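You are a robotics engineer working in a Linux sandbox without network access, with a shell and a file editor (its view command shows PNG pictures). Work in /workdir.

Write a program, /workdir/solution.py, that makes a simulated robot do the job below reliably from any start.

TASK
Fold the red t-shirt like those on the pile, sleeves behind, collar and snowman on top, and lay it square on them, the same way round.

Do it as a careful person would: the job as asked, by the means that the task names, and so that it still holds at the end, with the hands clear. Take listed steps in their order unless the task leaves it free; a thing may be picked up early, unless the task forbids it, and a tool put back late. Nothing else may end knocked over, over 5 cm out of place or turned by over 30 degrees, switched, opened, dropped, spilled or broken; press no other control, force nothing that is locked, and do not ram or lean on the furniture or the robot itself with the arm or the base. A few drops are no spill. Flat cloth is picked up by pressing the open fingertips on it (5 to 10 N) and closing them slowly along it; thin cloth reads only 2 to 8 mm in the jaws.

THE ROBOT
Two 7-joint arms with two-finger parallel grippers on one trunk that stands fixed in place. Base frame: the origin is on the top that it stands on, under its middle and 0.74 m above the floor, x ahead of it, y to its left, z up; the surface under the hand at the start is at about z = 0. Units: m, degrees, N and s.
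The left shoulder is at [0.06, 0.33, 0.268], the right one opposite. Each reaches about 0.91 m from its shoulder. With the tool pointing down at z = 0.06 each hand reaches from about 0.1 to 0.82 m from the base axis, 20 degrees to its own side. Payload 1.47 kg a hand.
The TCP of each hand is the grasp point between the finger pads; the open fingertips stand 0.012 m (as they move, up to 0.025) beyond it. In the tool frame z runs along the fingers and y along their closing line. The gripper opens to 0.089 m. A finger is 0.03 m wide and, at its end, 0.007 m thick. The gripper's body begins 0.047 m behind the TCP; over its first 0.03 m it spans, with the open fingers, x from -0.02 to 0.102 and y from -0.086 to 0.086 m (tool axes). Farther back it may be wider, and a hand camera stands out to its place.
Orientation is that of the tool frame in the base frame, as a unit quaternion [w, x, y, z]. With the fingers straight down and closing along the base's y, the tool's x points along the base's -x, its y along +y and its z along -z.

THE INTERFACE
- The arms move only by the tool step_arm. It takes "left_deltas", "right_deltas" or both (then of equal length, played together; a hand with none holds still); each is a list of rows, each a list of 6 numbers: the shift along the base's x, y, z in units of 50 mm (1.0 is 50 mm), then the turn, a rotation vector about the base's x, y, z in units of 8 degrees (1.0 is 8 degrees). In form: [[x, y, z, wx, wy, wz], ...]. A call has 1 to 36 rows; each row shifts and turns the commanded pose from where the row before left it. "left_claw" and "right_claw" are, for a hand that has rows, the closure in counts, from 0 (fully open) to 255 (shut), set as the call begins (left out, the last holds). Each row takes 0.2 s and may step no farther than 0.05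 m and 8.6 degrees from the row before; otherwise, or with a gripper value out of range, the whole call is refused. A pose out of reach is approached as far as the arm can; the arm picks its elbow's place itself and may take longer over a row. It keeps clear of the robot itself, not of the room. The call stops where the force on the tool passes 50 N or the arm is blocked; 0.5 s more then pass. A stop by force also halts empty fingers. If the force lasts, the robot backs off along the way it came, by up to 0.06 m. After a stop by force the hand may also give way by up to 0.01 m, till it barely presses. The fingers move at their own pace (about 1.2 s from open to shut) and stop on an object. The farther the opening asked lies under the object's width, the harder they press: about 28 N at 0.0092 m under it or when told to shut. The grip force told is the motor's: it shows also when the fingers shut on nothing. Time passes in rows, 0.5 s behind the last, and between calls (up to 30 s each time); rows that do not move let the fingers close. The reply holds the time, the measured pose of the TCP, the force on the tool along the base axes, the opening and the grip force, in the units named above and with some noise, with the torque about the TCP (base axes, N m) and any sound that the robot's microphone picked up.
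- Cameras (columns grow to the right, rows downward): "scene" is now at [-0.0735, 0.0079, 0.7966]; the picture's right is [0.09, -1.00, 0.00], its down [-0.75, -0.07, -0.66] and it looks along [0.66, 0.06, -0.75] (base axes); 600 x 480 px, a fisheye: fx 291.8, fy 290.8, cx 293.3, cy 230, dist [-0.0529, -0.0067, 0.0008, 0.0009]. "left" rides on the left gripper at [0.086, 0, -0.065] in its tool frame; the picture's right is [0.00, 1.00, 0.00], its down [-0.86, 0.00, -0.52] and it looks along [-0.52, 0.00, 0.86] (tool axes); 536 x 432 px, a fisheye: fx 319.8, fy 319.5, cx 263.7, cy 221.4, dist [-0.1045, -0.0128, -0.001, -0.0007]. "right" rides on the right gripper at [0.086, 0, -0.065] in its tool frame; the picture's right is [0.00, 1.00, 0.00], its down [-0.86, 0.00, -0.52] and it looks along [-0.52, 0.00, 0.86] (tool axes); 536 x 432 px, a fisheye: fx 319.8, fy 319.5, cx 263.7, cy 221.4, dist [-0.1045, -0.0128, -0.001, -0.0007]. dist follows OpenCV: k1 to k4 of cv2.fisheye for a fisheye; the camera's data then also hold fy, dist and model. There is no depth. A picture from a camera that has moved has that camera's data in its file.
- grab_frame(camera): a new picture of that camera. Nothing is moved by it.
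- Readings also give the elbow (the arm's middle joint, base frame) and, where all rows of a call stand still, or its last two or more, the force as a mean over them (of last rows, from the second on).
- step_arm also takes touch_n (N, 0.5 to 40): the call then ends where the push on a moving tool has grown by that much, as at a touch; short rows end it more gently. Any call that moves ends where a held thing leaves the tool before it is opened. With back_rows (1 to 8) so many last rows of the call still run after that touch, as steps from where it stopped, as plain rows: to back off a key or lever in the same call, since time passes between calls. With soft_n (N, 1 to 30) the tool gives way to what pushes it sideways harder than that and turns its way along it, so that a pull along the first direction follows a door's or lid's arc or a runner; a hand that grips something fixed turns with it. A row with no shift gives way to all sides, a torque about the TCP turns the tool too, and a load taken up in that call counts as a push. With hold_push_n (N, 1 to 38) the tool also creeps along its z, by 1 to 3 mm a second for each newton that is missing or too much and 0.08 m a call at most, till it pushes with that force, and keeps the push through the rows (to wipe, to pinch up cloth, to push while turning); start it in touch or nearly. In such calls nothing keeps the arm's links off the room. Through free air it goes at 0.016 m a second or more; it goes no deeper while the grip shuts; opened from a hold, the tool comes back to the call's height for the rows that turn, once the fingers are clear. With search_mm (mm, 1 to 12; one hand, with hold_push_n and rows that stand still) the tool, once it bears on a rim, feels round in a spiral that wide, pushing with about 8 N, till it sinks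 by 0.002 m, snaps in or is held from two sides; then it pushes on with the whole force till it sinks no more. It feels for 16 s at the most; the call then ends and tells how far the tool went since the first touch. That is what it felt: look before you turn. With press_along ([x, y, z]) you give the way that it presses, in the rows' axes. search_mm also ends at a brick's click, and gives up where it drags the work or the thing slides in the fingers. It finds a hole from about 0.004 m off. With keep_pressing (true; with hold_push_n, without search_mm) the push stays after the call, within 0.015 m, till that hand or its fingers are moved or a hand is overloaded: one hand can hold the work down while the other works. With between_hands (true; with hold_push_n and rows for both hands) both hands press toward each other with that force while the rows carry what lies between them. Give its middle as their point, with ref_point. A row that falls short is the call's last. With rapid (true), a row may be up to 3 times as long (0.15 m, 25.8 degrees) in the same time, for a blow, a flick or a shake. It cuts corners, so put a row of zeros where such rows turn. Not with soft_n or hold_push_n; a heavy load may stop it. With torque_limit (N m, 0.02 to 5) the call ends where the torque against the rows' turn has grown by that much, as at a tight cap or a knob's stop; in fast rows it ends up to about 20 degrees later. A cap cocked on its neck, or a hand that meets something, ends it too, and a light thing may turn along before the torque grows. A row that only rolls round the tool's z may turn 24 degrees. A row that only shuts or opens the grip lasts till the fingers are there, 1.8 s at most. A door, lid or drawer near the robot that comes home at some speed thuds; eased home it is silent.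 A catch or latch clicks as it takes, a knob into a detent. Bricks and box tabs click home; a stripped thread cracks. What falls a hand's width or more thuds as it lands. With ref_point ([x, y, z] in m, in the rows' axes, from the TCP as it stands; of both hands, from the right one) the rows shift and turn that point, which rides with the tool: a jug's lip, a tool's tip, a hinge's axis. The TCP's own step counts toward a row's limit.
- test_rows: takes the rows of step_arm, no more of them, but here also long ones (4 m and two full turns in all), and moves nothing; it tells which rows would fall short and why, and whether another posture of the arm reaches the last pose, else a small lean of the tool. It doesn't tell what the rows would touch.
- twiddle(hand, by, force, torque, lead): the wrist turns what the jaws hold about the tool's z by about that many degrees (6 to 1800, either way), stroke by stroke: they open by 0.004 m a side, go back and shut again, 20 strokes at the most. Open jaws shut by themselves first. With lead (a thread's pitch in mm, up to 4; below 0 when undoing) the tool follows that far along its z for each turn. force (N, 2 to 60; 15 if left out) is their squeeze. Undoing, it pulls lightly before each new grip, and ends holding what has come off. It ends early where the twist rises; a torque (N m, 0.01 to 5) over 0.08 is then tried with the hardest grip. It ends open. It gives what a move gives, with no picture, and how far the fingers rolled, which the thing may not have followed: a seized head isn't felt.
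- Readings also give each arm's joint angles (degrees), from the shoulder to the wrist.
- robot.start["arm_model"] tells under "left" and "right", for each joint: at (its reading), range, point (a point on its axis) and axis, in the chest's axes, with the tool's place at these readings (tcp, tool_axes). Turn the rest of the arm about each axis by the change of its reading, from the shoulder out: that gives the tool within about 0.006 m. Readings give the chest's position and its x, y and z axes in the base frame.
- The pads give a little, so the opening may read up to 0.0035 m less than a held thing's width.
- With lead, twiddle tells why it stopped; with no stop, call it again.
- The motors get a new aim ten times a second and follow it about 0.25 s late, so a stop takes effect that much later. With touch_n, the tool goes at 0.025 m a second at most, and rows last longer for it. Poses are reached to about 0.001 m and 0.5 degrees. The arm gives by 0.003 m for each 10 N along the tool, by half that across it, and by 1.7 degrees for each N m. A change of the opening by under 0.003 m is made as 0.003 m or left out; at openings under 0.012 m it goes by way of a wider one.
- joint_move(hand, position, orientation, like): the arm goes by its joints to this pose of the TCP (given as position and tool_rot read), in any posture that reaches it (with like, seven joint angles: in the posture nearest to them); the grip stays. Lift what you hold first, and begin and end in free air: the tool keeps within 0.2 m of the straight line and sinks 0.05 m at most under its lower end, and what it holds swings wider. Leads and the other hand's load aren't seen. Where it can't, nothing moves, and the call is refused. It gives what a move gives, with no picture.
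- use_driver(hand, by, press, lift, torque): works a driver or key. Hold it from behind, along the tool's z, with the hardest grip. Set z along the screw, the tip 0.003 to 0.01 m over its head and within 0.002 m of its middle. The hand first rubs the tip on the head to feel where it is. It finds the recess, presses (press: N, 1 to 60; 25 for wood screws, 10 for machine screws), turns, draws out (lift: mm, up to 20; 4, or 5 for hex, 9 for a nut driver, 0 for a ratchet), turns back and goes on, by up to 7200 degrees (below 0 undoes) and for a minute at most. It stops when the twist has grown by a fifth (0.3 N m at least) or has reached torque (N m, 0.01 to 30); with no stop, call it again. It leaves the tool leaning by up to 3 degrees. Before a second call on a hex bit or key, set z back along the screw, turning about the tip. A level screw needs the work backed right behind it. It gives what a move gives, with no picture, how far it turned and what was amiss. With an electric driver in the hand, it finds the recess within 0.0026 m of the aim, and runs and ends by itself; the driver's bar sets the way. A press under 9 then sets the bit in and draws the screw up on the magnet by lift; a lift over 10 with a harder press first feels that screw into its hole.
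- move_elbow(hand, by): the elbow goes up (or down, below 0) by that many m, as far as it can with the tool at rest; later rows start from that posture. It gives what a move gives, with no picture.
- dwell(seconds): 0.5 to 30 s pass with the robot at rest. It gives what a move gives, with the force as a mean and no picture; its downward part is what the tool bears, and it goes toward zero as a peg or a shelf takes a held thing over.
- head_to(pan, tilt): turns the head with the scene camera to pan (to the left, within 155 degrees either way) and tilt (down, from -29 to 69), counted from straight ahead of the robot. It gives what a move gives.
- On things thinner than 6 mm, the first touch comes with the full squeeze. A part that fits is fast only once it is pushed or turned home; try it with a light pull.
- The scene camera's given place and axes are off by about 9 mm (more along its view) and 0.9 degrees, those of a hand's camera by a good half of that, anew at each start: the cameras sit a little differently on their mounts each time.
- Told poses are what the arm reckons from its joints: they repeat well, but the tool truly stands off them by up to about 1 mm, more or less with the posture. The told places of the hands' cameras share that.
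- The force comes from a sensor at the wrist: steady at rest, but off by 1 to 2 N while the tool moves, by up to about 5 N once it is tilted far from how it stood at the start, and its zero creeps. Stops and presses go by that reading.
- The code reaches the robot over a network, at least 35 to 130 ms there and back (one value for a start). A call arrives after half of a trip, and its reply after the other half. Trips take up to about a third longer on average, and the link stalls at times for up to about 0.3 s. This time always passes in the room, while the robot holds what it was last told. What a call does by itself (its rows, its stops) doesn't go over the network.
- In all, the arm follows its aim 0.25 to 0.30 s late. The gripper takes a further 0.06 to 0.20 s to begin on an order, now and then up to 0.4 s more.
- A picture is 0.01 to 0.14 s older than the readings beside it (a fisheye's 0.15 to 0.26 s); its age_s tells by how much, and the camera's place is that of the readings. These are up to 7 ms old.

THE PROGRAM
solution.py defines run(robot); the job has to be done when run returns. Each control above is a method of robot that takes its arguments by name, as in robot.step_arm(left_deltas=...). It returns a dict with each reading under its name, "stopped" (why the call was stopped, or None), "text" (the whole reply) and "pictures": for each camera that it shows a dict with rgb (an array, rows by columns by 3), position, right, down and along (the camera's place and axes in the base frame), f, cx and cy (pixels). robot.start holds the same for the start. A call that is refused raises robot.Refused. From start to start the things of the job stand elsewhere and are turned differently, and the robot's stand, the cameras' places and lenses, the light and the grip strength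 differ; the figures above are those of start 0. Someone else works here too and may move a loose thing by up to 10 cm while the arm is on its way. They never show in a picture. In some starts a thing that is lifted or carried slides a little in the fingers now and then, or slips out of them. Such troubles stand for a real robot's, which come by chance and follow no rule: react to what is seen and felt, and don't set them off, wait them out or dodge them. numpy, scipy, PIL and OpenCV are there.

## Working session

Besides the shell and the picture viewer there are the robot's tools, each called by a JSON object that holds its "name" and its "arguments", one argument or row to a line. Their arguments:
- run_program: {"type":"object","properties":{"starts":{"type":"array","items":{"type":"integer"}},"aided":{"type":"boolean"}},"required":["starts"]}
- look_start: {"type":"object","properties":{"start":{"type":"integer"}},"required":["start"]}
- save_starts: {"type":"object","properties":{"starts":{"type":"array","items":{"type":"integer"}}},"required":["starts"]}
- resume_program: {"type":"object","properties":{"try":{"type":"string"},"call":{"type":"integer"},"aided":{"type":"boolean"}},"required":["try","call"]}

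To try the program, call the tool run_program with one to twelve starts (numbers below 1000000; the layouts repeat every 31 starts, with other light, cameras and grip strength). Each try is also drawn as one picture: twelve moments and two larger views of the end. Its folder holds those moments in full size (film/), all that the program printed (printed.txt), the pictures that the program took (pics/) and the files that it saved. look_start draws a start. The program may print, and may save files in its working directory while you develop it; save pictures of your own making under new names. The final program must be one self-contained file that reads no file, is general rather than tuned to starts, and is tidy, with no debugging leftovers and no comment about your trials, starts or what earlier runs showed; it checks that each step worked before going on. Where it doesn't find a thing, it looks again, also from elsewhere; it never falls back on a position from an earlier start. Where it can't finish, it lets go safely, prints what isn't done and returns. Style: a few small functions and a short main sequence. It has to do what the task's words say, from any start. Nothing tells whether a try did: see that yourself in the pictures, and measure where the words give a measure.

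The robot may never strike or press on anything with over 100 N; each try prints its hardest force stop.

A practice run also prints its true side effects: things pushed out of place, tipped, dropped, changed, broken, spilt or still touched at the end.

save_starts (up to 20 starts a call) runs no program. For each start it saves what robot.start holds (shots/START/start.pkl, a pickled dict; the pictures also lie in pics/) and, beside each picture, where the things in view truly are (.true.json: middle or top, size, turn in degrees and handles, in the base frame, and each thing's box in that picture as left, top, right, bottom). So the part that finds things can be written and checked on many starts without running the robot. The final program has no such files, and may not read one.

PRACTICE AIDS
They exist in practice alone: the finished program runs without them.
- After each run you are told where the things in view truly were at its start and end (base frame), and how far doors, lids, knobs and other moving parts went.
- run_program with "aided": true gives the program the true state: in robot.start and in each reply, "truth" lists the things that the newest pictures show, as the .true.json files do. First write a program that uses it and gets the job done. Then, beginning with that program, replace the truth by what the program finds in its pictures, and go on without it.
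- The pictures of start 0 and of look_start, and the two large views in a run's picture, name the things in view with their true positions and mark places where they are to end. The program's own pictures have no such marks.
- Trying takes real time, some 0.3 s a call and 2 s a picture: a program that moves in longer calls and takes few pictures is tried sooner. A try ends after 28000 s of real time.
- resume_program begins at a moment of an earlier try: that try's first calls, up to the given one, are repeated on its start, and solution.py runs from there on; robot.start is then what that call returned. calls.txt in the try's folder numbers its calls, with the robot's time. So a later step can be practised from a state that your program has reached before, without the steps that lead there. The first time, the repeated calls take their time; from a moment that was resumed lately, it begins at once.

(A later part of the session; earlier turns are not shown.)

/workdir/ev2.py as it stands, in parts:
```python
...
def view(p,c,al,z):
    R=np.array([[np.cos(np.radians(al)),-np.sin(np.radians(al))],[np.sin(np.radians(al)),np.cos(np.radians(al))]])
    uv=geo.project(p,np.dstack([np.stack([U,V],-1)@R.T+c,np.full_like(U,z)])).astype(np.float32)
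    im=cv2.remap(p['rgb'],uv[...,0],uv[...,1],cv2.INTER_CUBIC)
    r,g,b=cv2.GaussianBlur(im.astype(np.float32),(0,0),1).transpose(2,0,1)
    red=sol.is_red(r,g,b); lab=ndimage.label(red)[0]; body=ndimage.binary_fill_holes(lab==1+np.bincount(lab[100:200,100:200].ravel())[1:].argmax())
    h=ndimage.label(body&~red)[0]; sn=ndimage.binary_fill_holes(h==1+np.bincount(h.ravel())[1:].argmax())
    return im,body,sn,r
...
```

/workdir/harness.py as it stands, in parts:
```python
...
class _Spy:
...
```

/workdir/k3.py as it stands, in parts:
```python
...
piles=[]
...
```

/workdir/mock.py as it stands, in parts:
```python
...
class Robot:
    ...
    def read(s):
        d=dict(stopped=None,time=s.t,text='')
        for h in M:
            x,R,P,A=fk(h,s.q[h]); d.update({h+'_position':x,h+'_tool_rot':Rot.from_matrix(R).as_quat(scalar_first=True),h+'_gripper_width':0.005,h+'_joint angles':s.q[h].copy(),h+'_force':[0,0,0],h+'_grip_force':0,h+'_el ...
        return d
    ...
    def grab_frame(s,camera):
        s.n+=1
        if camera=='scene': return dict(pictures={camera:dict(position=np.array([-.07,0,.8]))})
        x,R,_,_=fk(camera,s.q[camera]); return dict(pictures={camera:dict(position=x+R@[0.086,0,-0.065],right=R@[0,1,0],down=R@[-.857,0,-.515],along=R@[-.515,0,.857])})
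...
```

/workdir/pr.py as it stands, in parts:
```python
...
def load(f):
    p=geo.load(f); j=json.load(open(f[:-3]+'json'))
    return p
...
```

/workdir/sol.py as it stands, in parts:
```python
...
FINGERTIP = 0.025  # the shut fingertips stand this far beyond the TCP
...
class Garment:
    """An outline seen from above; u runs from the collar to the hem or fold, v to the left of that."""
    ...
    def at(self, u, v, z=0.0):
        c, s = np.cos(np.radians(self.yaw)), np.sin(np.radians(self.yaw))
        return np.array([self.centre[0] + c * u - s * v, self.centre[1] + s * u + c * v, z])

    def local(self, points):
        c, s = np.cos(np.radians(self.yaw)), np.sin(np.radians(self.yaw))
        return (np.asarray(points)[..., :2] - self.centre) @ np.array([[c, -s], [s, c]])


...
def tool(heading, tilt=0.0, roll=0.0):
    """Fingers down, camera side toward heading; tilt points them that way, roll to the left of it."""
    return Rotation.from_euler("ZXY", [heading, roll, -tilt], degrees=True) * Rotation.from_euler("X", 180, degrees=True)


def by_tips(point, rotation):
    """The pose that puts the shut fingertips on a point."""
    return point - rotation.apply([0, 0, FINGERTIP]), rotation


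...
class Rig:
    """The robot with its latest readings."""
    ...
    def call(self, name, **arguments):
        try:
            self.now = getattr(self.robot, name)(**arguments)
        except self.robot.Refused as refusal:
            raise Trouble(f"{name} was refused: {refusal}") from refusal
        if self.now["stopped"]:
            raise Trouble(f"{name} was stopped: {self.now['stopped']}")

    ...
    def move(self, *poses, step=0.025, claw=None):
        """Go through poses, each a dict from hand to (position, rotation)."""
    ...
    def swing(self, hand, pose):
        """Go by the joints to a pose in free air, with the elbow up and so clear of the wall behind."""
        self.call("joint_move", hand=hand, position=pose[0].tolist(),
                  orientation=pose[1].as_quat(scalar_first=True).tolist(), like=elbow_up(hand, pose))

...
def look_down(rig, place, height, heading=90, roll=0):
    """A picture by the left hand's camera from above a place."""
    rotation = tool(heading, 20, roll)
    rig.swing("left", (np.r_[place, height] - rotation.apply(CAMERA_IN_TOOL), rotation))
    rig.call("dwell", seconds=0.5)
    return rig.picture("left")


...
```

```bash
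cd /workdir && cat gw.py ps.py; for r in 053 054 055 056; do head -1 $(ls -d runs/${r}_start* | head -1)/log.txt; done; grep -v joint_move $(ls -d runs/056_start* | head -1)/log.txt | cut -c1-330 | tail -42
```

```text
import sys,glob,re
for pat in sys.argv[1:]:
  for d in sorted(glob.glob(f'runs/{pat}_start*'),key=lambda d:int(d.split('start')[1])):
    try: L=open(d+'/log.txt').read().split('\n')
    except: continue
    seqs=[];cur=[]
    for l in L:
        m=re.findall(r' w([\d.]+) g([\d.]+)',l)
        if len(m)==2:
            w=[float(x[0]) for x in m]
            if max(w)<0.012: cur.append((w,float(re.search(r't=([\d.]+)',l).group(1))))
            elif cur: seqs.append(cur);cur=[]
    mp=[l for l in L if 'measure_pile' in l]
    st=[l for l in L if 'top=0.012' in l]
    if not seqs: continue
    s=seqs[-1]; print("L",*["%.1f"%(1000*w[0]) for w,t in (seqs[0][0],seqs[0][-1])],"R",*["%.1f"%(1000*w[1]) for w,t in (seqs[0][0],seqs[0][-1])],end="  ")
    g=lambda l,k:re.search(k+r'=([-\d.]+)',l).group(1)
    print(d[5:].ljust(12),'L',*['%.1f'%(1000*w[0]) for w,t in (s[0],s[-1])],'| R',*['%.1f'%(1000*w[1]) for w,t in (s[0],s[-1])],'|',*( [g(st[-1],'W')] if st else []),'->',*([g(mp[-1],k) for k in('L','W','span')] if mp else []))
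import sys,glob,re,json,numpy as np
for pat in sys.argv[1:]:
  for d in sorted(glob.glob(f'runs/{pat}_start*'),key=lambda d:int(d.split('start')[1])):
    L=open(d+'/log.txt').read().split('\n')
    g=lambda l,k:float(re.search(' '+k+r'=([-\d.]+)',l).group(1))
    c=lambda l:np.array(json.loads(re.search(r'c=(\[.*?\])',l).group(1)))
    mp=[l for l in L if 'measure_pile' in l]
    ne=[l for l in L if 'nearest' in l]
    sh=[l for l in ne if g(l,'span')>0.4][-1]; stp=[l for l in ne if g(l,'span')<0.3 and g(l,'L')>0.3][-1]
    S={l.split()[1]:np.array(json.loads(l.split(None,2)[2])) for l in L if l.startswith('   S ')}
    st=[l for l in L if 'step_arm' in l]
    pin=[i for i,l in enumerate(st) if float(re.findall(r' w([\d.]+)',l)[0])<0.02 and float(re.findall(r' w([\d.]+)',st[i-1])[0])>0.02]
    z=lambda l:[round(1000*json.loads(x)[2]) for x in re.findall(r'\| [lr] (\[.*?\])',l)]
    w=lambda l:[round(1000*float(x),1) for x in re.findall(r' w([\d.]+)',l)]
    gf=lambda l:[round(float(x)) for x in re.findall(r' g([\d.]+)',l)]
    fz=lambda l:[round(float(x)) for x in re.findall(r' Fz([-\d.]+)',l)]
    print(d.split('start')[1].rjust(3),'pspan %d'%(1000*g(mp[0],'span')),'shirt',(1000*c(sh)).round().astype(int),'y%.1f'%g(sh,'yaw'),'| z',z(st[pin[0]]),'w',w(st[pin[0]+1]),'| strip W%d y%.1f'%(1000*g(stp,'W'),g(stp,'yaw')),'neck',S['strip'][4,1],'| z',z(st[pin[1]-1]),z(st[pin[1]]),'F',fz(st[pin[1]]),'g',gf(st[pin[1]+1])[0],'| end',S['end'][4,1],S['end'][3,1])
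variant {}
variant {'FLARE': 0.01, 'GRIPS': (0.044, -0.049), 'PINCH_TILTS': (-12, 21), 'CARRY_TILTS': (-22, 34)}
variant {'FLARE': 0.009, 'GRIPS': (0.038, -0.055), 'PINCH_TILTS': (-11, 21), 'CARRY_TILTS': (-18, 34), 'SHIFT': 0.0}
28 step_arm t=45.8  | l [0.439,-0.082,0.026] Fx-0.8 Fz6.2 w0.0417 g0.0 q[47,33,1,107,-1,40,54] | r [0.119,-0.121,0.029] Fx-1.3 Fz7.7 w0.042 g0.8 q[71,-17,-6,173,21,33,42]
29 step_arm t=51.4  | l [0.439,-0.083,0.027] Fx-0.5 Fz7.1 w0.0039 g8.9 q[47,33,1,107,-1,39,53] | r [0.119,-0.12,0.03] Fx0.1 Fz6.8 w0.0045 g27.0 q[71,-17,-6,173,21,33,42]
30 step_arm t=53.7  | l [0.437,-0.049,0.115] Fx-1.9 Fz0.1 w0.0039 g8.2 q[51,17,-4,117,-11,41,61] | r [0.114,-0.093,0.118] Fx1.4 Fz0.5 w0.0045 g28.2 q[68,-32,-1,164,15,55,52]
31 step_arm t=56.5  | l [0.446,-0.116,0.336] Fx-2.2 Fz-0.7 w0.0039 g9.0 q[52,18,0,78,-8,78,54] | r [0.12,-0.117,0.336] Fx1.3 Fz0.3 w0.0045 g27.8 q[66,-46,-4,136,11,96,63]
32 step_arm t=61.1  | l [0.446,0.134,0.185] Fx-1.8 Fz-0.3 w0.0039 g8.7 q[38,-10,-9,138,-9,44,35] | r [0.12,0.133,0.194] Fx1.0 Fz0.6 w0.0045 g27.8 q[69,4,7,118,16,63,68]
33 step_arm t=65.3  | l [0.446,-0.051,0.045] Fx-2.0 Fz0.2 w0.0039 g8.2 q[55,41,-1,91,-27,70,66] | r [0.121,-0.06,0.045] Fx1.4 Fz0.8 w0.0045 g28.2 q[74,-15,-3,170,44,25,29]
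34 step_arm t=67.4  | l [0.446,-0.05,0.045] Fx-0.6 Fz0.0 w0.03 g0.0 q[55,41,-1,91,-27,70,66] | r [0.12,-0.06,0.045] Fx0.0 Fz0.9 w0.0291 g0.1 q[74,-15,-3,170,45,25,29]
35 step_arm t=69.2  | l [0.446,-0.05,0.159] Fx-0.5 Fz0.2 w0.03 g0.0 q[44,13,4,114,-12,46,55] | r [0.121,-0.06,0.161] Fx0.3 Fz0.9 w0.0291 g0.1 q[60,-30,6,156,20,62,56]
36 head_to t=70.2  | l [0.447,-0.05,0.16] Fx-0.2 Fz0.0 w0.03 g0.1 q[43,13,4,114,-11,46,54] | r [0.121,-0.06,0.16] Fx0.0 Fz0.8 w0.0291 g0.1 q[60,-30,6,156,20,62,56]
39 step_arm t=76.0  | l [0.42,0.08,0.33] Fx-0.2 Fz0.1 w0.0888 g0.1 q[38,-8,-3,109,0,79,125] | r [0.36,-0.3,0.27] Fx0.0 Fz0.1 w0.0888 g0.0 q[6,-35,0,141,0,74,6]
   nearest c=[0.316, 0.308] yaw=25.4 L=0.186 W=0.164 span=0.171 motif=[0.018, 0.005] top=0.050
   nearest c=[0.316, 0.311] yaw=25.9 L=0.187 W=0.163 span=0.171 motif=[0.017, 0.0] top=0.050
   nearest c=[0.316, 0.311] yaw=26.0 L=0.190 W=0.166 span=0.174 motif=[0.017, 0.0] top=0.045
   measure_pile c=[0.316, 0.311] yaw=26.0 L=0.190 W=0.166 span=0.174 motif=[0.017, 0.0] top=0.053
   nearest c=[0.273, 0.011] yaw=2.2 L=0.383 W=0.152 span=0.156 motif=[-0.077, -0.004] top=0.012
   S strip [[189, -12, 2], [197, 19, 2], [-92, -61, 1], [-113, 59, 10], [-183, -1, 2]]
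52 step_arm t=91.5  | l [0.276,0.054,0.036] Fx-0.1 Fz-0.3 w0.0888 g0.0 q[50,-1,4,160,27,14,119] | r [0.281,-0.053,0.033] Fx0.4 Fz0.4 w0.0888 g0.0 q[77,1,-23,158,71,14,-107]
54 step_arm t=93.9  | l [0.276,0.054,0.018] Fx-1.3 Fz8.2 w0.0891 g1.4 q[50,4,5,159,34,10,113] | r [0.281,-0.052,0.02] Fx0.5 Fz7.6 w0.0891 g0.4 q[77,5,-22,156,80,15,-115]
55 step_arm t=97.1  | l [0.278,0.053,0.031] Fx-0.3 Fz7.2 w0.0075 g25.6 q[50,0,4,159,29,12,118] | r [0.282,-0.052,0.032] Fx1.4 Fz7.3 w0.0072 g25.2 q[77,1,-22,157,73,14,-108]
56 step_arm t=98.8  | l [0.274,0.058,0.116] Fx-0.1 Fz-0.2 w0.0072 g24.9 q[47,-20,2,162,27,27,118] | r [0.278,-0.06,0.111] Fx0.4 Fz-0.1 w0.0072 g25.1 q[69,-22,-25,166,55,20,-99]
57 step_arm t=100.9  | l [0.279,0.057,0.273] Fx-0.1 Fz-0.1 w0.0072 g24.9 q[41,-36,2,146,17,58,128] | r [0.284,-0.058,0.268] Fx0.5 Fz0.1 w0.0072 g25.4 q[48,-42,-10,155,27,48,-68]
   S up [[19, -12, 94], [-2, 22, 92], [-7, -40, 176], [-24, 65, 172], [-22, 7, 105]]
58 step_arm t=104.5  | l [0.236,0.324,0.262] Fx-0.1 Fz0.2 w0.0072 g24.9 q[22,-24,-44,138,14,108,112] | r [0.284,0.219,0.259] Fx-0.6 Fz1.5 w0.0069 g23.7 q[53,46,-10,62,59,109,-53]
   S roll [[-5, -16, 89], [-8, 24, 90], [-15, -33, 173], [-39, 66, 182], [-39, 13, 113]]
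60 step_arm t=106.8  | l [0.214,0.312,0.207] Fx-0.2 Fz0.3 w0.0072 g24.4 q[20,-24,-44,148,12,100,109] | r [0.262,0.208,0.203] Fx0.5 Fz0.9 w0.0069 g23.9 q[55,43,-10,75,57,102,-61]
61 step_arm t=109.0  | l [0.289,0.349,0.198] Fx-0.4 Fz0.0 w0.0072 g25.3 q[25,-13,-48,137,13,94,100] | r [0.337,0.244,0.192] Fx0.0 Fz1.2 w0.0069 g24.0 q[51,57,-9,48,55,103,-59]
   S a2 [[-110, -26, 56], [-112, 18, 58], [-55, -44, 108], [-73, 57, 118], [-104, 2, 64]]
62 step_arm t=111.2  | l [0.341,0.375,0.135] Fx0.0 Fz0.5 w0.0072 g25.0 q[25,1,-50,135,20,81,88] | r [0.388,0.27,0.133] Fx-0.1 Fz0.9 w0.0069 g23.7 q[54,61,-15,47,54,90,-71]
   S a4 [[-97, -28, 70], [-97, 15, 72], [-21, -45, 71], [-27, 59, 73], [-92, 4, 73]]
63 step_arm t=112.7  | l [0.364,0.385,0.097] Fx-0.5 Fz0.7 w0.0072 g24.7 q[23,13,-48,132,27,78,79] | r [0.409,0.279,0.096] Fx-1.3 Fz3.0 w0.0069 g24.3 q[55,63,-15,50,53,81,-77]
64 step_arm t=113.9  | l [0.364,0.385,0.097] Fx-0.3 Fz0.0 w0.0291 g0.1 q[23,12,-48,132,27,78,79] | r [0.409,0.279,0.095] Fx0.4 Fz1.1 w0.03 g0.0 q[55,63,-15,50,53,81,-77]
65 step_arm t=115.8  | l [0.364,0.386,0.2] Fx-0.4 Fz-0.1 w0.0291 g0.1 q[25,-22,-45,138,6,74,101] | r [0.413,0.281,0.196] Fx0.2 Fz1.1 w0.03 g0.1 q[55,54,-16,49,51,84,-74]
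66 step_arm t=118.4  | l [0.364,0.385,0.2] Fx-0.3 Fz0.1 w0.0291 g0.0 q[25,-22,-45,138,6,74,101] | r [0.35,-0.05,0.25] Fx0.2 Fz0.2 w0.03 g0.0 q[65,-26,-26,141,6,50,-54]
   S end [[-87, -33, 70], [-89, 13, 72], [-12, -45, 70], [-20, 59, 75], [-83, 3, 73]]
69 step_arm t=125.2  | l [0.42,0.08,0.33] Fx-0.4 Fz0.0 w0.0888 g0.0 q[35,-8,0,109,0,79,125] | r [0.36,-0.3,0.27] Fx0.0 Fz0.0 w0.0888 g0.1 q[6,-35,0,141,0,74,6]
   nearest c=[0.314, 0.314] yaw=24.4 L=0.206 W=0.175 span=0.197 motif=[0.023, 0.008] top=0.053
   nearest c=[0.314, 0.313] yaw=24.7 L=0.207 W=0.165 span=0.195 motif=[0.022, -0.001] top=0.053
   nearest c=[0.316, 0.315] yaw=24.7 L=0.198 W=0.157 span=0.186 motif=[0.022, -0.001] top=0.071
   measure_pile c=[0.316, 0.315] yaw=24.7 L=0.198 W=0.157 span=0.186 motif=[0.022, -0.001] top=0.079
   T centre=[0.327,0.315,0.072] corners=[[0.433,0.286,0.081],[0.365,0.424,0.075],[0.215,0.358,0.076],[0.292,0.192,0.066]] top_z=0.097 own_corners=[[0.252,0.243,0.07],[0.23,0.284,0.072],[0.325,0.265,0.07],[0.272,0.355,0.075]] neck=[0.24,0.277,0.073]
   PILE [[0.318, 0.307], 25.0]
real 1280head: cannot open 'runs/054_start101/log.txt' for reading: No such file or directory
```

```bash
cd /workdir && cat e_d.py e_c.py e_b.py e_a.py exp.py fp.py | cut -c1-240; for r in 053 055 056; do for d in runs/${r}_start*; do grep '   T ' $d/log.txt | tail -1 | grep -o 'top_z=[0-9.]*' | cut -d= -f2; done | tr '\n' ' '; echo; done; python3 - <<'E'
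import json,glob
f=sorted(glob.glob('/workdir/shots/0/**/*scene.true.json',recursive=True))[0]
t=json.load(open(f)); t=t if isinstance(t,list) else t.get('things',t)
for x in t:
    if 'shirt' in x['name']: print({k:v for k,v in x.items() if k!='box'})
E
```

```text
def experiment(rig,spy,strip,pile,T):
    fold=0.008
    rig.swing("left", (strip.at(fold, 0.12, 0.16), tool(strip.yaw + 90, -5)))
    rig.swing("right", crosswise(strip, fold, 0.137, tilt=10)["right"])
    rig.move(crosswise(strip, fold, 0.075, tilt=P['t0']), crosswise(strip, fold, P['z2'], tilt=P['t0']), claw=P['claw2'])
    rig.pinch(); T('pinched')
    rig.move(crosswise(strip, fold, 0.025, tilt=P['t0']))
    for u,z,r in Q['way']:
        rig.move(crosswise(strip,fold+u,z,r),step=0.02); T('w')
    if Q.get('stop'): return
    rig.move(*route(strip,pile)[1:]); T('roll')
    lay_on_pile(rig,strip,pile); T('end')
    finish(rig,pile)
def experiment(rig,spy,shirt,bed):
    P['twist']=8; crease=-0.082
    def T(): spy.truth(spy.grab_frame(camera='left')); spy.grab_frame(camera='right')
    T(); rig.call('dwell',seconds=2); T()
    rig.move(lengthwise(shirt, crease, 0.05, taut=0)); T()
    rig.move(lengthwise(shirt, crease + 0.03, 0.12)); T()
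    rig.move(lengthwise(bed, -0.02, 0.25), lengthwise(bed, -0.02, 0.348)); T()
def experiment(rig,spy,shirt,bed):
    P['twist']=Q.get('twist',8); width=0.162
    end = 0.01 - width / 2; body = width - 0.011; turn0 = end + body + 0.04
    tr,tl=end+body+Q['over_r'],end+body+Q['over_l']
    def L(f,z,lean=0):
        zz=z if isinstance(z,tuple) else (z,z)
        return {'right':lengthwise(bed,f(tr),zz[0],lean)['right'],'left':lengthwise(bed,f(tl),zz[1],lean)['left']}
    H=Q.get('H',body+0.02)
    rig.move(L(lambda t:t-Q['run'],rig.hanging+0.02)); rig.move(L(lambda t:t-Q['run2'], rig.hanging-Q['dip']), step=0.015); spy.truth(spy.grab_frame(camera='scene')); rig.move(L(lambda t:t,H), step=0.015)
    T=lambda:spy.truth(spy.grab_frame(camera='scene'))
    T()
    rig.move(L(lambda t:t-0.55*body, 0.02 + Q['h1']*body, 1), step=0.015); T()
    rig.move(L(lambda t:t-0.88*body, Q['h2'], 1), step=0.015); T()
    rig.move(L(lambda t:end, 0.045, 1), step=0.015); T()
    rig.release()
    rig.move(lengthwise(bed, end - 0.015, 0.085, 1), lengthwise(bed, end, 0.16))
    finish(rig,spy)
def experiment(rig,spy,shirt,bed):
    P['twist']=8; spy.snap=['right','scene']; crease=-0.082; width=0.162
    rig.move(lengthwise(shirt, crease, 0.05, taut=0), lengthwise(shirt, crease + 0.03, 0.12))
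    end = 0.01 - width / 2; body = width - 0.011; turn = end + body + 0.04
    rig.move(lengthwise(bed, -0.02, 0.25)); rig.move(lengthwise(bed, turn - 0.15, rig.hanging + 0.03))
    rig.move(lengthwise(bed, turn - 0.14, rig.hanging),lengthwise(bed, turn-0.07, (rig.hanging+body + 0.02)/2), step=0.015)
    rig.move(lengthwise(bed, turn, body + 0.02), step=0.015)
    rig.move(lengthwise(bed, turn - 0.55 * body, 0.02 + 0.72 * body, 1), step=0.015)
    rig.move(lengthwise(bed, turn - 0.88 * body, 0.07, 1),lengthwise(bed, end, 0.045, 1), step=0.015)
    spy.snap=False
    rig.release()
    rig.move(lengthwise(bed, end - 0.015, 0.085, 1), lengthwise(bed, end, 0.16))
    finish(rig,spy)

def TT(spy,rig,tag,cam='left'):
    m=spy.r.grab_frame(camera=cam); t=[t for t in m['truth'] if t['name']=='red t-shirt']
    l,r=rig.pose('left'),rig.pose('right'); l=l[0]+l[1].apply([0,0,FINGERTIP]); r=r[0]+r[1].apply([0,0,FINGERTIP])
    g=Garment((l+r)[:2]/2,np.degrees(np.arctan2(*(l-r)[1::-1]))-90)
    f=lambda p:'(%d,%d,%d)'%(*np.round(1000*g.local(p)),round(1000*p[2]))
    if t: t=t[0]; c=t['own_corners']; print(tag,'t=%.1f'%rig.now['time'],'z=%d'%(500*(l+r)[2]),'hemR',f(c[0]),'hemL',f(c[1]),'slvL',f(c[2]),'slvR',f(c[3]),'neck',f(t['neck']))
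def run(robot):
    spy=_Spy(robot); rig=Rig(spy); rig.now=robot.start
    P.update({k:v for k,v in Q.items() if k in P})
    strip=Garment(np.array(Q['S'][:2]),*Q['S'][2:]); pile=Garment(np.array(Q['PL'][:2]),*Q['PL'][2:],0.189,0.165,0.174,top=0.059)
    globals()['has_moved']=lambda *a:False
    experiment(rig,spy,strip,pile,lambda tag,cam='left':TT(spy,rig,tag,cam))
def finish(rig,pile):
    rig.swing("right", (np.array([0.36, -0.3, 0.27]), tool(0)))
    p=look_down(rig,pile.centre+[0.05,0.04],0.44,roll=20); s=nearest(p,0.075,pile.centre); print(_fmt(s))
import sys,glob,re,json,numpy as np
from sol import Garment
for pat in sys.argv[1:]:
  rows=[]
  for d in sorted(glob.glob(f'runs/{pat}_start*')):
    n=int(d.split('start')[1]); L=open(d+'/log.txt').read().split('\n')
    g=Garment(np.array([0.076,-0.046+(0.05 if n%31==1 else 0)]),4.95)
    S=[json.loads(l.split(None,2)[2]) for l in L if l.startswith('   S strip')]
    st=[l for l in L if 'top=0.012' in l]
    k=[i for i,l in enumerate(L) if ' step_arm' in l and max(map(float,re.findall(r' w([\d.]+)',l)))<0.012][0]
    P=[json.loads(x) for x in re.findall(r'\| [lr] (\[.*?\])',L[k])]; w=re.findall(r' w([\d.]+) g([\d.]+)',L[k]); w2=re.findall(r' w([\d.]+) g([\d.]+)',L[k+4]); Fz=re.findall(r'Fz([-\d.]+)',L[k])
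    rows.append((S[0][0][1],n,'L',np.round(1000*g.local(P[0])).astype(int),P[0][2],'R',np.round(1000*g.local(P[1])).astype(int),P[1][2],'w',*[x[0][4:] for x in w+w2],'F',*Fz,'|',[s[1] for s in S[0]],re.search(' W=([\d.]+)',st[-1]).group(1))
  for r in sorted(rows,key=lambda r:r[0]): print(*r)

0.098 0.103 0.097 0.106 0.097 0.1 0.1 0.098 0.096 0.095 0.1 0.108 
0.097 0.1 0.098 0.101 0.101 0.097 0.099 0.096 0.099 0.102 0.105 0.105 
{'name': 'red t-shirt', 'centre': [0.255, -0.03, 0.002], 'corners': [[0.473, -0.163, 0.002], [0.446, 0.137, 0.003], [0.134, 0.19, 0.003], [0.174, -0.269, 0.003]], 'top_z': 0.008, 'own_corners': [[0.473, -0.163, 0.002], [0.446, 0.137, 0.003], [0.134, 0.19, 0.003], [0.174, -0.269, 0.003]], 'lies_open': 1.0, 'neck': [0.076, -0.046, 0.002]}
{'name': 'folded red t-shirt', 'centre': [0.268, 0.35, 0.051], 'size': [0.18, 0.199, 0.02], 'yaw': 76.0, 'tilt': 0, 'foot_top_z': [0.041, 0.061]}
{'name': 'folded red t-shirt', 'centre': [0.272, 0.357, 0.03], 'size': [0.18, 0.199, 0.02], 'yaw': 78.0, 'tilt': 0, 'foot_top_z': [0.018, 0.043]}
{'name': 'folded red t-shirt', 'centre': [0.266, 0.352, 0.01], 'size': [0.18, 0.199, 0.02], 'yaw': 75.0, 'tilt': 0, 'foot_top_z': [-0.002, 0.022]}
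```

```bash
cd /workdir && python3 -c "
from k3 import piles; print(piles[958%31], piles[946%31], piles[376%31])"
cat > e_top.py <<'E'

def run(robot):
    spy=_Spy(robot); rig=Rig(spy); rig.now=robot.start
    pile=Garment(np.array(Q['c']),Q['yaw'],0.189,0.165,0.174,top=0.06)
    def T(tag,cam):
        m=spy.r.grab_frame(camera=cam); t=[t for t in m['truth'] if t['name']=='red t-shirt']
        f=lambda p:'(%d,%d,%d)'%(*np.round(1000*pile.local(p)),round(1000*p[2]))
        if t: t=t[0]; print(tag,'top',t['top_z'],'neck',f(t['neck']),'corners',*[f(c) for c in t['corners']],'own',*[f(c) for c in t['own_corners']])
        return m['pictures'][cam]
    def snap(tag,side=True):
        if side:
            rig.swing('right',(pile.at(0,-0.26,0.2),tool(pile.yaw+90,55))); rig.move({'right':(pile.at(0,-0.22,0.06),tool(pile.yaw+90,65))}); rig.call('dwell',seconds=0.5)
            cv2.imwrite(f'side_{tag}.png',T(tag,'right')['rgb'][...,::-1]); rig.move({'right':(pile.at(0,-0.26,0.2),tool(pile.yaw+90,55))})
        rig.swing("right", (np.array([0.36, -0.3, 0.27]), tool(0)))
        p=look_down(rig,pile.centre+[0.05,0.04],0.44,roll=20); cv2.imwrite(f'top_{tag}.png',p['rgb'][...,::-1])
        if not side: T(tag,'left')
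    def L(u,v,z,head=90,tilt=0,roll=0): return {'left':by_tips(pile.at(u,v,z),tool(pile.yaw+head,tilt,roll))}
    def press(n): rig.call('step_arm',left_deltas=[[0]*6]*7,hold_push_n=n,press_along=[0,0,-1]); print('pressed z',rig.now['left_position'][2],rig.now['left_force'])
    exec(Q['code'],dict(globals(),**locals()))
E
cat > bt.sh <<'E'
cat sol.py harness.py e_top.py > solution.py; cat q.py >> solution.py; python3 -c "compile(open('solution.py').read(),'s','exec')"
E
python3 - <<'E'
from k3 import piles
c,al=piles[958%31]
open('q.py','w').write(f"Q=dict(c={list(c)},yaw={al},code='''"+"""
snap('0')
rig.swing('left',L(0.07,0,0.16)['left']); rig.move(L(0.07,0,0.15),claw=255); rig.call('dwell',seconds=1)
for v in (0.05,0,-0.05):
    rig.move(L(0.07,v,0.12),L(0.07,v,0.085)); press(4); rig.move(L(0.07,v,0.12))
rig.move(L(0.07,0,0.18))
snap('1')
rig.swing('left',L(-0.06,0.04,0.16)['left']); rig.move(L(-0.06,0.04,0.08)); press(2)
z=rig.now['left_position'][2]-FINGERTIP
rig.move(L(-0.06,0.06,z),step=0.005); print(rig.now['left_force']); rig.move(L(-0.06,0.06,0.16))
snap('2')
"""+"''')\n")
E
sh bt.sh
```

```text
([0.307, 0.342], 10.0) ([0.276, 0.336], 31.0) ([0.309, 0.38], 6.0)
```

{"name": "resume_program", "arguments": {
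  "try": "059_start958",
  "call": 72,
  "aided": true
}}

```text
start 958: the program crashed; ended at 176 s after 32 calls; force stops 0; side effects: none; picture: runs/060_start958/film.png
truly, at the start (base frame, m): red t-shirt middle [0.255, -0.03, 0.002], its own corners (two of the hem, then the upper outer ends) [[0.473, -0.163, 0.002], [0.446, 0.137, 0.003], [0.134, 0.19, 0.003], [0.174, -0.269, 0.003]], the middle of its top edge [0.076, -0.046, 0.002], 100% lying open; folded red t-shirt middle [0.307, 0.342, 0.051], turned 100.0 degrees; folded red t-shirt middle [0.307, 0.346, 0.03], turned 101.0 degrees; yarn peg middle [0.253, -0.52, 0.065], turned 90.0 degrees; folded red t-shirt middle [0.303, 0.339, 0.01], turned 99.0 degrees; yarn peg middle [0.197, -0.52, 0.065], turned 90.0 degrees
truly, at the end (base frame, m): red t-shirt middle [0.319, 0.344, 0.074], its own corners (two of the hem, then the upper outer ends) [[0.236, 0.289, 0.071], [0.225, 0.356, 0.07], [0.269, 0.348, 0.067], [0.275, 0.381, 0.083]], the middle of its top edge [0.235, 0.303, 0.076], 27% lying open; folded red t-shirt middle [0.307, 0.342, 0.051], turned 100.0 degrees; folded red t-shirt middle [0.307, 0.346, 0.03], turned 101.0 degrees; folded red t-shirt middle [0.303, 0.339, 0.01], turned 99.0 degrees; yarn peg middle [0.253, -0.52, 0.065], turned 90.0 degrees; yarn peg middle [0.197, -0.52, 0.065], turned 90.0 degrees; yarn peg middle [0.253, -0.575, 0.065], turned 90.0 degrees; yarn peg middle [0.197, -0.575, 0.065], turned 90.0 degrees; peg block middle [0.225, -0.59, 0.015], turned 90.0 degrees; swift arm middle [0.37, -0.63, 0.008], turned 90.0 degrees
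0 top 0.097 neck (-78,-26,76) corners (92,-76,70) (90,87,68) (-78,74,63) (-69,-97,66) own (-79,-40,71) (-78,28,70) (-36,13,67) (-25,44,82)
pressed z 0.1014 [0.1, -0.1, 0.6]
pressed z 0.1019 [-0.1, -0.2, 0.5]
pressed z 0.1015 [0.0, -0.2, 1.6]
1 top 0.095 neck (-78,-26,76) corners (94,-76,67) (90,87,67) (-78,74,62) (-69,-96,65) own (-79,-40,71) (-78,28,70) (-36,13,67) (-25,44,83)
Traceback (most recent call last):
  File "solution.py", line 591, in run
    exec(Q['code'],dict(globals(),**locals()))
    ~~~~^^^^^^^^^^^^^^^^^^^^^^^^^^^^^^^^^^^^^^
  File "<string>", line 8, in <module>
  File "solution.py", line 226, in swing
    self.call("joint_move", hand=hand, position=pose[0].tolist(),
    ~~~~~~~~~^^^^^^^^^^^^^^^^^^^^^^^^^^^^^^^^^^^^^^^^^^^^^^^^^^^^
  File "solution.py", line 190, in call
    raise Trouble(f"{name} was stopped: {self.now['stopped']}")
<run_path>.Trouble: joint_move was stopped: stopped (left hand): the arm was blocked (forearm on something outside); the commanded pose is now the measured one
```

```bash
cd /workdir && cp sol.py solution.py && ls runs/060_start958 && cat runs/060_start958/log.txt | cut -c1-260 | tail -16 && python3 - <<'E'
import cv2,numpy as np
d='runs/060_start958/'
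cv2.imwrite('tmp/s.png',np.vstack([np.hstack([cv2.imread(d+f'side_{k}.png'),cv2.imread(d+f'top_{k}.png')]) for k in '01']))
E
```

```text
calls.txt
film
film.png
log.txt
pics
printed.txt
side_0.png
side_1.png
solution.py
top_0.png
top_1.png
14 step_arm t=148.3  | l [0.367,0.403,0.145] Fx0.2 Fz0.0 w0.0 g21.8 q[-9,-24,-5,155,-3,49,89] | r [0.36,-0.3,0.27] Fx-0.3 Fz-0.1 w0.0887 g0.1 q[6,-35,0,141,0,74,5]
15 step_arm t=149.7  | l [0.377,0.354,0.11] Fx-0.1 Fz0.6 w0.0 g20.8 q[-5,-18,1,157,1,41,95] | r [0.36,-0.3,0.27] Fx-0.3 Fz0.0 w0.0887 g0.0 q[5,-35,0,141,0,74,5]
16 step_arm t=151.7  | l [0.376,0.354,0.102] Fx-0.1 Fz0.5 w0.0 g21.6 q[-5,-17,1,158,1,39,95] | r [0.36,-0.3,0.27] Fx0.0 Fz0.1 w0.0887 g0.1 q[6,-35,0,141,0,74,5]
17 step_arm t=152.9  | l [0.376,0.355,0.145] Fx0.3 Fz0.6 w0.0 g21.1 q[-6,-24,1,154,0,49,95] | r [0.36,-0.3,0.27] Fx0.0 Fz0.3 w0.0887 g0.0 q[6,-35,0,141,0,74,5]
18 step_arm t=154.5  | l [0.385,0.305,0.11] Fx0.1 Fz0.4 w0.0 g21.6 q[-2,-17,7,156,3,41,102] | r [0.36,-0.3,0.27] Fx0.0 Fz0.4 w0.0887 g0.1 q[6,-35,0,141,0,74,5]
19 step_arm t=156.5  | l [0.385,0.305,0.102] Fx0.0 Fz1.6 w0.0 g21.0 q[-2,-15,7,156,3,39,102] | r [0.36,-0.3,0.27] Fx0.1 Fz0.3 w0.0887 g0.0 q[5,-35,0,141,0,74,5]
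20 step_arm t=157.5  | l [0.384,0.305,0.145] Fx0.0 Fz0.3 w0.0 g20.9 q[-2,-22,7,153,3,49,102] | r [0.36,-0.3,0.27] Fx0.0 Fz0.3 w0.0887 g0.1 q[6,-35,0,141,0,74,5]
21 step_arm t=158.9  | l [0.377,0.355,0.204] Fx0.0 Fz0.2 w0.0 g21.3 q[-6,-29,1,148,1,61,95] | r [0.36,-0.3,0.27] Fx0.1 Fz0.1 w0.0887 g0.0 q[6,-35,0,141,0,74,5]
22 joint_move t=162.3  | l [0.377,0.354,0.204] Fx-0.1 Fz0.1 w0.0 g21.2 q[-6,-29,2,148,1,61,95] | r [0.352,0.087,0.2] Fx0.1 Fz0.1 w0.0887 g0.1 q[43,-1,-2,136,82,45,-122]
23 step_arm t=164.1  | l [0.377,0.354,0.204] Fx-0.1 Fz0.1 w0.0 g21.2 q[-6,-29,2,148,1,61,95] | r [0.346,0.126,0.06] Fx-0.1 Fz0.3 w0.0884 g0.0 q[41,26,0,130,109,54,-155]
25 step_arm t=167.0  | l [0.377,0.354,0.204] Fx-0.1 Fz0.1 w0.0 g21.4 q[-6,-29,2,148,1,61,95] | r [0.352,0.086,0.2] Fx-0.2 Fz0.2 w0.0887 g0.0 q[42,-1,0,136,82,45,-122]
26 joint_move t=170.3  | l [0.377,0.354,0.204] Fx-0.1 Fz0.2 w0.0 g21.4 q[-6,-29,2,148,1,61,95] | r [0.36,-0.3,0.27] Fx-0.1 Fz0.1 w0.0887 g0.0 q[5,-35,1,141,0,74,6]
27 joint_move t=172.0  | l [0.326,0.323,0.356] Fx-0.2 Fz0.0 w0.0 g21.8 q[-2,-23,14,118,-11,107,95] | r [0.36,-0.3,0.27] Fx-0.4 Fz-0.1 w0.0887 g0.0 q[5,-35,1,141,0,74,6]
30 joint_move t=175.8 stopped (left hand): the arm was blocked (forearm on something outside); the commanded pose is now the measured one | l [0.266,0.369,0.229] Fx0.1 Fz0.5 w0.0 g20.8 q[-11,-50,5,155,-2,81,89] | r [0.36,-0.3,0.27] Fx-0.2 Fz0.0 w0.0887 g0.1 q[
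    ! the left forearm leant on something, up to 85 N
    ! hardest press of base, trunk or arm so far: 85 N
```

View /workdir/tmp/s.png

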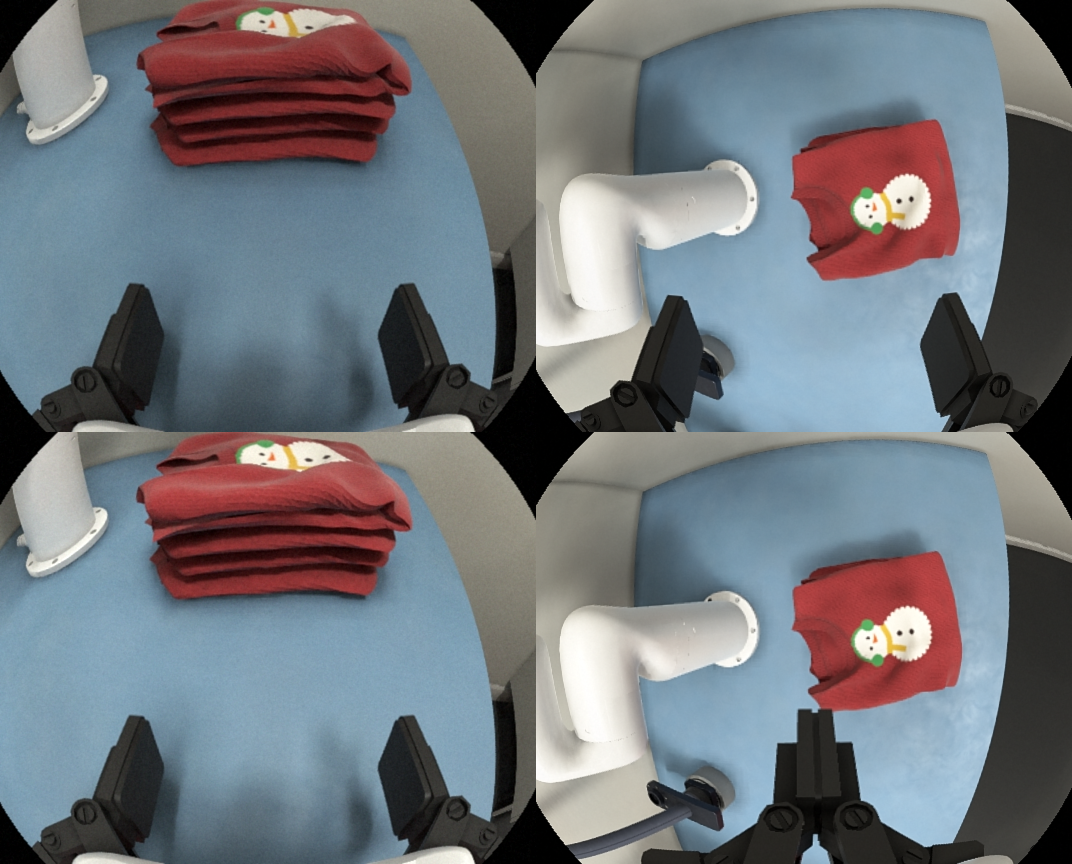

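```bash
cd /workdir && python3 - <<'E'
from k3 import piles
c,al=piles[958%31]
open('q.py','w').write(f"Q=dict(c={list(c)},yaw={al},code='''"+"""
def R(u,v,z): return {'right':by_tips(pile.at(u,v,z),tool(pile.yaw+90,25))}
def stroke(u,v0,v1,z):
    rig.swing('left',(np.array([0.45,0.42,0.36]),tool(90)))
    rig.swing('right',R(u,-0.08,0.18)['right']); rig.move(R(u,v0,0.12),claw=255); rig.move(R(u,v0,z),step=0.01); print('down',rig.now['right_force'])
    rig.move(R(u,v1,z),step=0.005); print('slid',rig.now['right_force']); rig.move(R(u,v1,0.13),R(u,-0.08,0.18))
snap('0',False)
stroke(-0.055,0.035,0.055,0.072); snap('1',False)
stroke(-0.055,0.035,0.055,0.067); snap('2',False)
"""+"''')\n")
E
sh bt.sh
```

```text
(no output)
```

{"name": "resume_program", "arguments": {
  "try": "059_start958",
  "call": 72,
  "aided": true
}}

```text
start 958: the program ran to its end; ended at 160 s after 27 calls; force stops 0; side effects: none; picture: runs/061_start958/film.png
truly, at the start (base frame, m): red t-shirt middle [0.255, -0.03, 0.002], its own corners (two of the hem, then the upper outer ends) [[0.473, -0.163, 0.002], [0.446, 0.137, 0.003], [0.134, 0.19, 0.003], [0.174, -0.269, 0.003]], the middle of its top edge [0.076, -0.046, 0.002], 100% lying open; folded red t-shirt middle [0.307, 0.342, 0.051], turned 100.0 degrees; folded red t-shirt middle [0.307, 0.346, 0.03], turned 101.0 degrees; yarn peg middle [0.253, -0.52, 0.065], turned 90.0 degrees; folded red t-shirt middle [0.303, 0.339, 0.01], turned 99.0 degrees; yarn peg middle [0.197, -0.52, 0.065], turned 90.0 degrees
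truly, at the end (base frame, m): red t-shirt middle [0.313, 0.359, 0.073], its own corners (two of the hem, then the upper outer ends) [[0.224, 0.315, 0.068], [0.224, 0.391, 0.07], [0.266, 0.374, 0.067], [0.276, 0.403, 0.08]], the middle of its top edge [0.218, 0.344, 0.069], 28% lying open; folded red t-shirt middle [0.303, 0.352, 0.051], turned 94.0 degrees; yarn peg middle [0.253, -0.52, 0.065], turned 90.0 degrees; folded red t-shirt middle [0.303, 0.356, 0.03], turned 95.0 degrees; yarn peg middle [0.197, -0.52, 0.065], turned 90.0 degrees; folded red t-shirt middle [0.298, 0.351, 0.01], turned 92.0 degrees; yarn peg middle [0.253, -0.575, 0.065], turned 90.0 degrees; yarn peg middle [0.197, -0.575, 0.065], turned 90.0 degrees; peg block middle [0.225, -0.59, 0.015], turned 90.0 degrees; swift arm middle [0.37, -0.63, 0.008], turned 90.0 degrees
0 top 0.097 neck (-78,-26,76) corners (92,-76,70) (90,87,68) (-78,74,63) (-69,-97,66) own (-79,-40,71) (-78,28,70) (-36,13,67) (-25,44,82)
down [-0.6, 0.2, 2.6]
slid [-0.3, -1.7, 4.1]
1 top 0.095 neck (-84,-5,72) corners (87,-74,71) (95,88,68) (-80,84,87) (-75,-87,66) own (-82,-30,69) (-77,44,69) (-35,24,67) (-23,54,80)
down [-0.6, -1.1, 3.8]
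slid [0.4, -2.4, 7.5]
2 top 0.095 neck (-87,17,69) corners (77,-75,72) (101,87,67) (-72,105,85) (-85,-69,66) own (-86,-12,68) (-73,63,70) (-35,39,67) (-20,65,80)
```

```bash
cd /workdir && cp sol.py solution.py && cat > tv.py <<'E'
import sys,glob,cv2,numpy as np
rows=[]
for r in sys.argv[1:]:
    d=glob.glob(f'runs/{r}_start*')[0]; ims=[]
    for f in sorted(glob.glob(d+'/top_*.png')):
        im=cv2.imread(f); R=im[...,2].astype(int); g=im[...,1].astype(int); ys,xs=np.nonzero((R>1.6*g)&(R>60))
        if not ims: c=(int(np.median(xs)),int(np.median(ys)))
        x=cv2.resize(cv2.getRectSubPix(im,(240,240),c),(360,360),interpolation=cv2.INTER_CUBIC); cv2.putText(x,r+' '+f[-5],(3,16),0,0.6,(255,255,255),2); ims.append(x)
    rows.append(ims)
n=max(map(len,rows)); cv2.imwrite('tmp/s.png',np.vstack([np.hstack(r+[r[0]*0]*(n-len(r))) for r in rows]))
E
python3 tv.py 061; grep '!' runs/061*/log.txt
```

```text
(no output)
```

View /workdir/tmp/s.png

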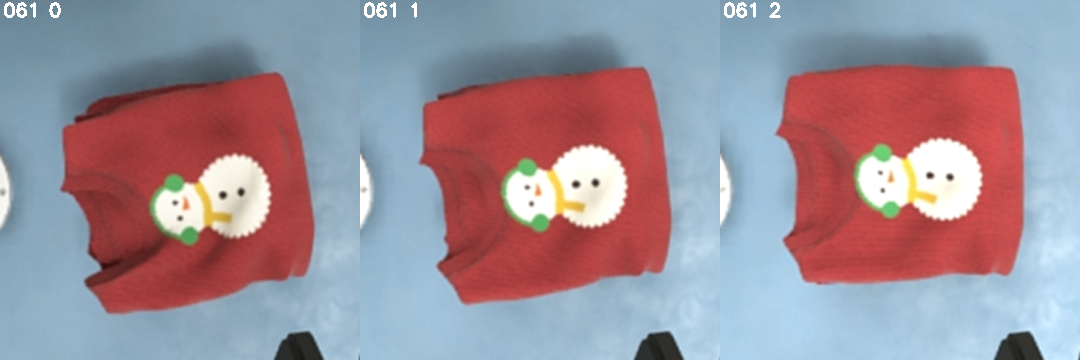

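```bash
cd /workdir && cat > co.py <<'E'
"""collar offset as seen in the last picture, against the truth where logged"""
import sys,glob,re,json,numpy as np,cv2,geo,sol
from k3 import piles
from ev2 import view,U,V
from scipy import ndimage
def feats(p,c,al,z):
    im,b,s,_=view(p,c,al,z); r,g,bl=cv2.GaussianBlur(im.astype(np.float32),(0,0),1).transpose(2,0,1)
    e=s&(g>1.15*r)&(g>1.1*bl); P=np.c_[U[s],V[s]]; m=P.mean(0); w=np.linalg.eigh(np.cov(P.T))[1][:,1]; w*=np.sign(w[0])
    return m,np.array([U[e].mean(),V[e].mean()]),(m-0.1*w),b
for pat in sys.argv[1:]:
  for d in sorted(glob.glob(f'runs/{pat}_start*'),key=lambda d:int(d.split('start')[1])):
    n=int(d.split('start')[1]); c,al=piles[n%31]; c=np.array(c); fs=sorted(glob.glob(d+'/pics/*left.png'))
    pos=lambda f:np.array(json.load(open(f[:-3]+'json'))['position'])
    last=geo.load(fs[-1]); first=geo.load(min(fs[:9],key=lambda f:np.linalg.norm(pos(f)-last['position'])))
    m0,e0,n0,b0=feats(first,c,al,0.06); m1,e1,n1,b1=feats(last,c,al,0.079)
    axis=(V[b0].max()+V[b0].min())/2
    try: S=[json.loads(l.split(None,2)[2]) for l in open(d+'/log.txt') if l.startswith('   S end')][-1][4][1]
    except Exception: S=''
    f=lambda x:'%d'%round(1000*(x[1]-axis))
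    print(d[5:].replace('_start','_'),'pile',f(m0),f(e0),f(n0),'| top',f(m1),f(e1),f(n1),'|',S)
E
python3 co.py 055 056 057 058 059 | paste - - | column -t -s$'\t'
```

```text
bash: column: command not found
```

```bash
cd /workdir && python3 co.py 055 056 057 058 059 | paste - -
```

```text
055_20 pile 1 0 -1 | top -8 -7 -8 | -9	055_29 pile 1 0 -3 | top -6 -6 -10 | -7
055_32 pile 0 -2 -3 | top -10 -9 -8 | -5	055_33 pile 0 -1 -2 | top -15 -16 -17 | -19
055_96 pile 0 0 -2 | top -17 -22 -37 | -30	055_102 pile 2 1 -1 | top -1 0 3 | 0
055_106 pile -1 -1 -1 | top -9 -5 1 | -2	055_108 pile 1 0 -2 | top -4 0 1 | 3
055_109 pile 2 0 -1 | top -4 -2 0 | 1	055_116 pile 0 -1 -2 | top -14 -15 -17 | -20
055_117 pile 1 0 -1 | top -10 -12 -19 | -14	055_119 pile -1 -2 -3 | top -8 -9 -10 | -12
056_20 pile 1 0 -1 | top -5 -6 -9 | -6	056_29 pile 0 0 -2 | top 4 4 6 | 9
056_32 pile -1 -2 -3 | top -6 -8 -13 | -12	056_33 pile 0 -1 -3 | top -8 -8 -13 | -10
056_96 pile 0 0 -2 | top -16 -18 -26 | -23	056_102 pile 1 0 -1 | top 3 3 4 | 3
056_106 pile -1 -1 -1 | top -16 -16 -17 | -19	056_108 pile 1 0 -2 | top 1 2 0 | 2
056_109 pile 2 0 -1 | top -3 -8 -19 | -20	056_116 pile 0 -1 -2 | top -16 -19 -23 | -26
056_117 pile 1 0 -1 | top -2 -6 -11 | -5	056_119 pile -1 -1 -3 | top -4 -7 -8 | -7
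057_125 pile 0 0 -1 | top 1 3 11 | 	057_127 pile 1 0 -2 | top 1 1 0 | 
057_133 pile 1 0 -1 | top -5 -5 -10 | 	057_134 pile -1 -1 -3 | top -6 -7 -8 | 
057_137 pile -2 -2 -2 | top -2 0 4 | 	057_139 pile 0 -1 -2 | top -6 -7 -10 | 
057_140 pile 2 1 0 | top -1 -2 -9 | 	057_144 pile 1 1 0 | top -4 -1 5 | 
057_147 pile 1 0 -2 | top 3 3 3 | 	057_148 pile 1 0 -1 | top -8 -10 -16 | 
057_150 pile -1 -2 -2 | top -8 -9 -10 | 	057_153 pile 1 0 -1 | top 0 0 2 | 
058_310 pile -1 -1 -3 | top -8 -6 -8 | 	058_343 pile -1 -1 -2 | top -3 0 -2 | 
058_376 pile 0 0 -1 | top -8 -7 -2 | 	058_408 pile -1 -1 -3 | top -5 -6 -10 | 
058_440 pile 0 -1 -2 | top -1 1 7 | 	058_472 pile 0 -1 -1 | top -10 -10 -12 | 
058_504 pile 0 -1 -3 | top -9 -9 -24 | 	058_538 pile 0 -1 -2 | top -6 -7 -8 | 
058_570 pile 0 -1 -3 | top -11 -14 -21 | 	058_603 pile 1 1 -1 | top -1 -1 -1 | 
058_637 pile -1 -2 -3 | top -11 -12 -17 | 	058_669 pile -2 -2 -1 | top -1 3 8 | 
059_931 pile -1 -1 -2 | top -8 -6 -5 | 	059_946 pile 2 1 0 | top 0 0 -1 | 
059_949 pile 0 0 -2 | top -1 1 4 | 	059_951 pile 0 0 -2 | top 0 -2 -1 | 
059_952 pile 1 -1 -2 | top -5 -4 -2 | 	059_954 pile 2 1 0 | top -4 -4 0 | 
059_955 pile 0 -1 -3 | top -6 -6 -5 | 	059_957 pile 0 0 -2 | top -2 0 3 | 
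059_958 pile 0 -1 -2 | top -10 -14 -24 | 	059_960 pile 0 0 -1 | top -11 -15 -20 | 
```

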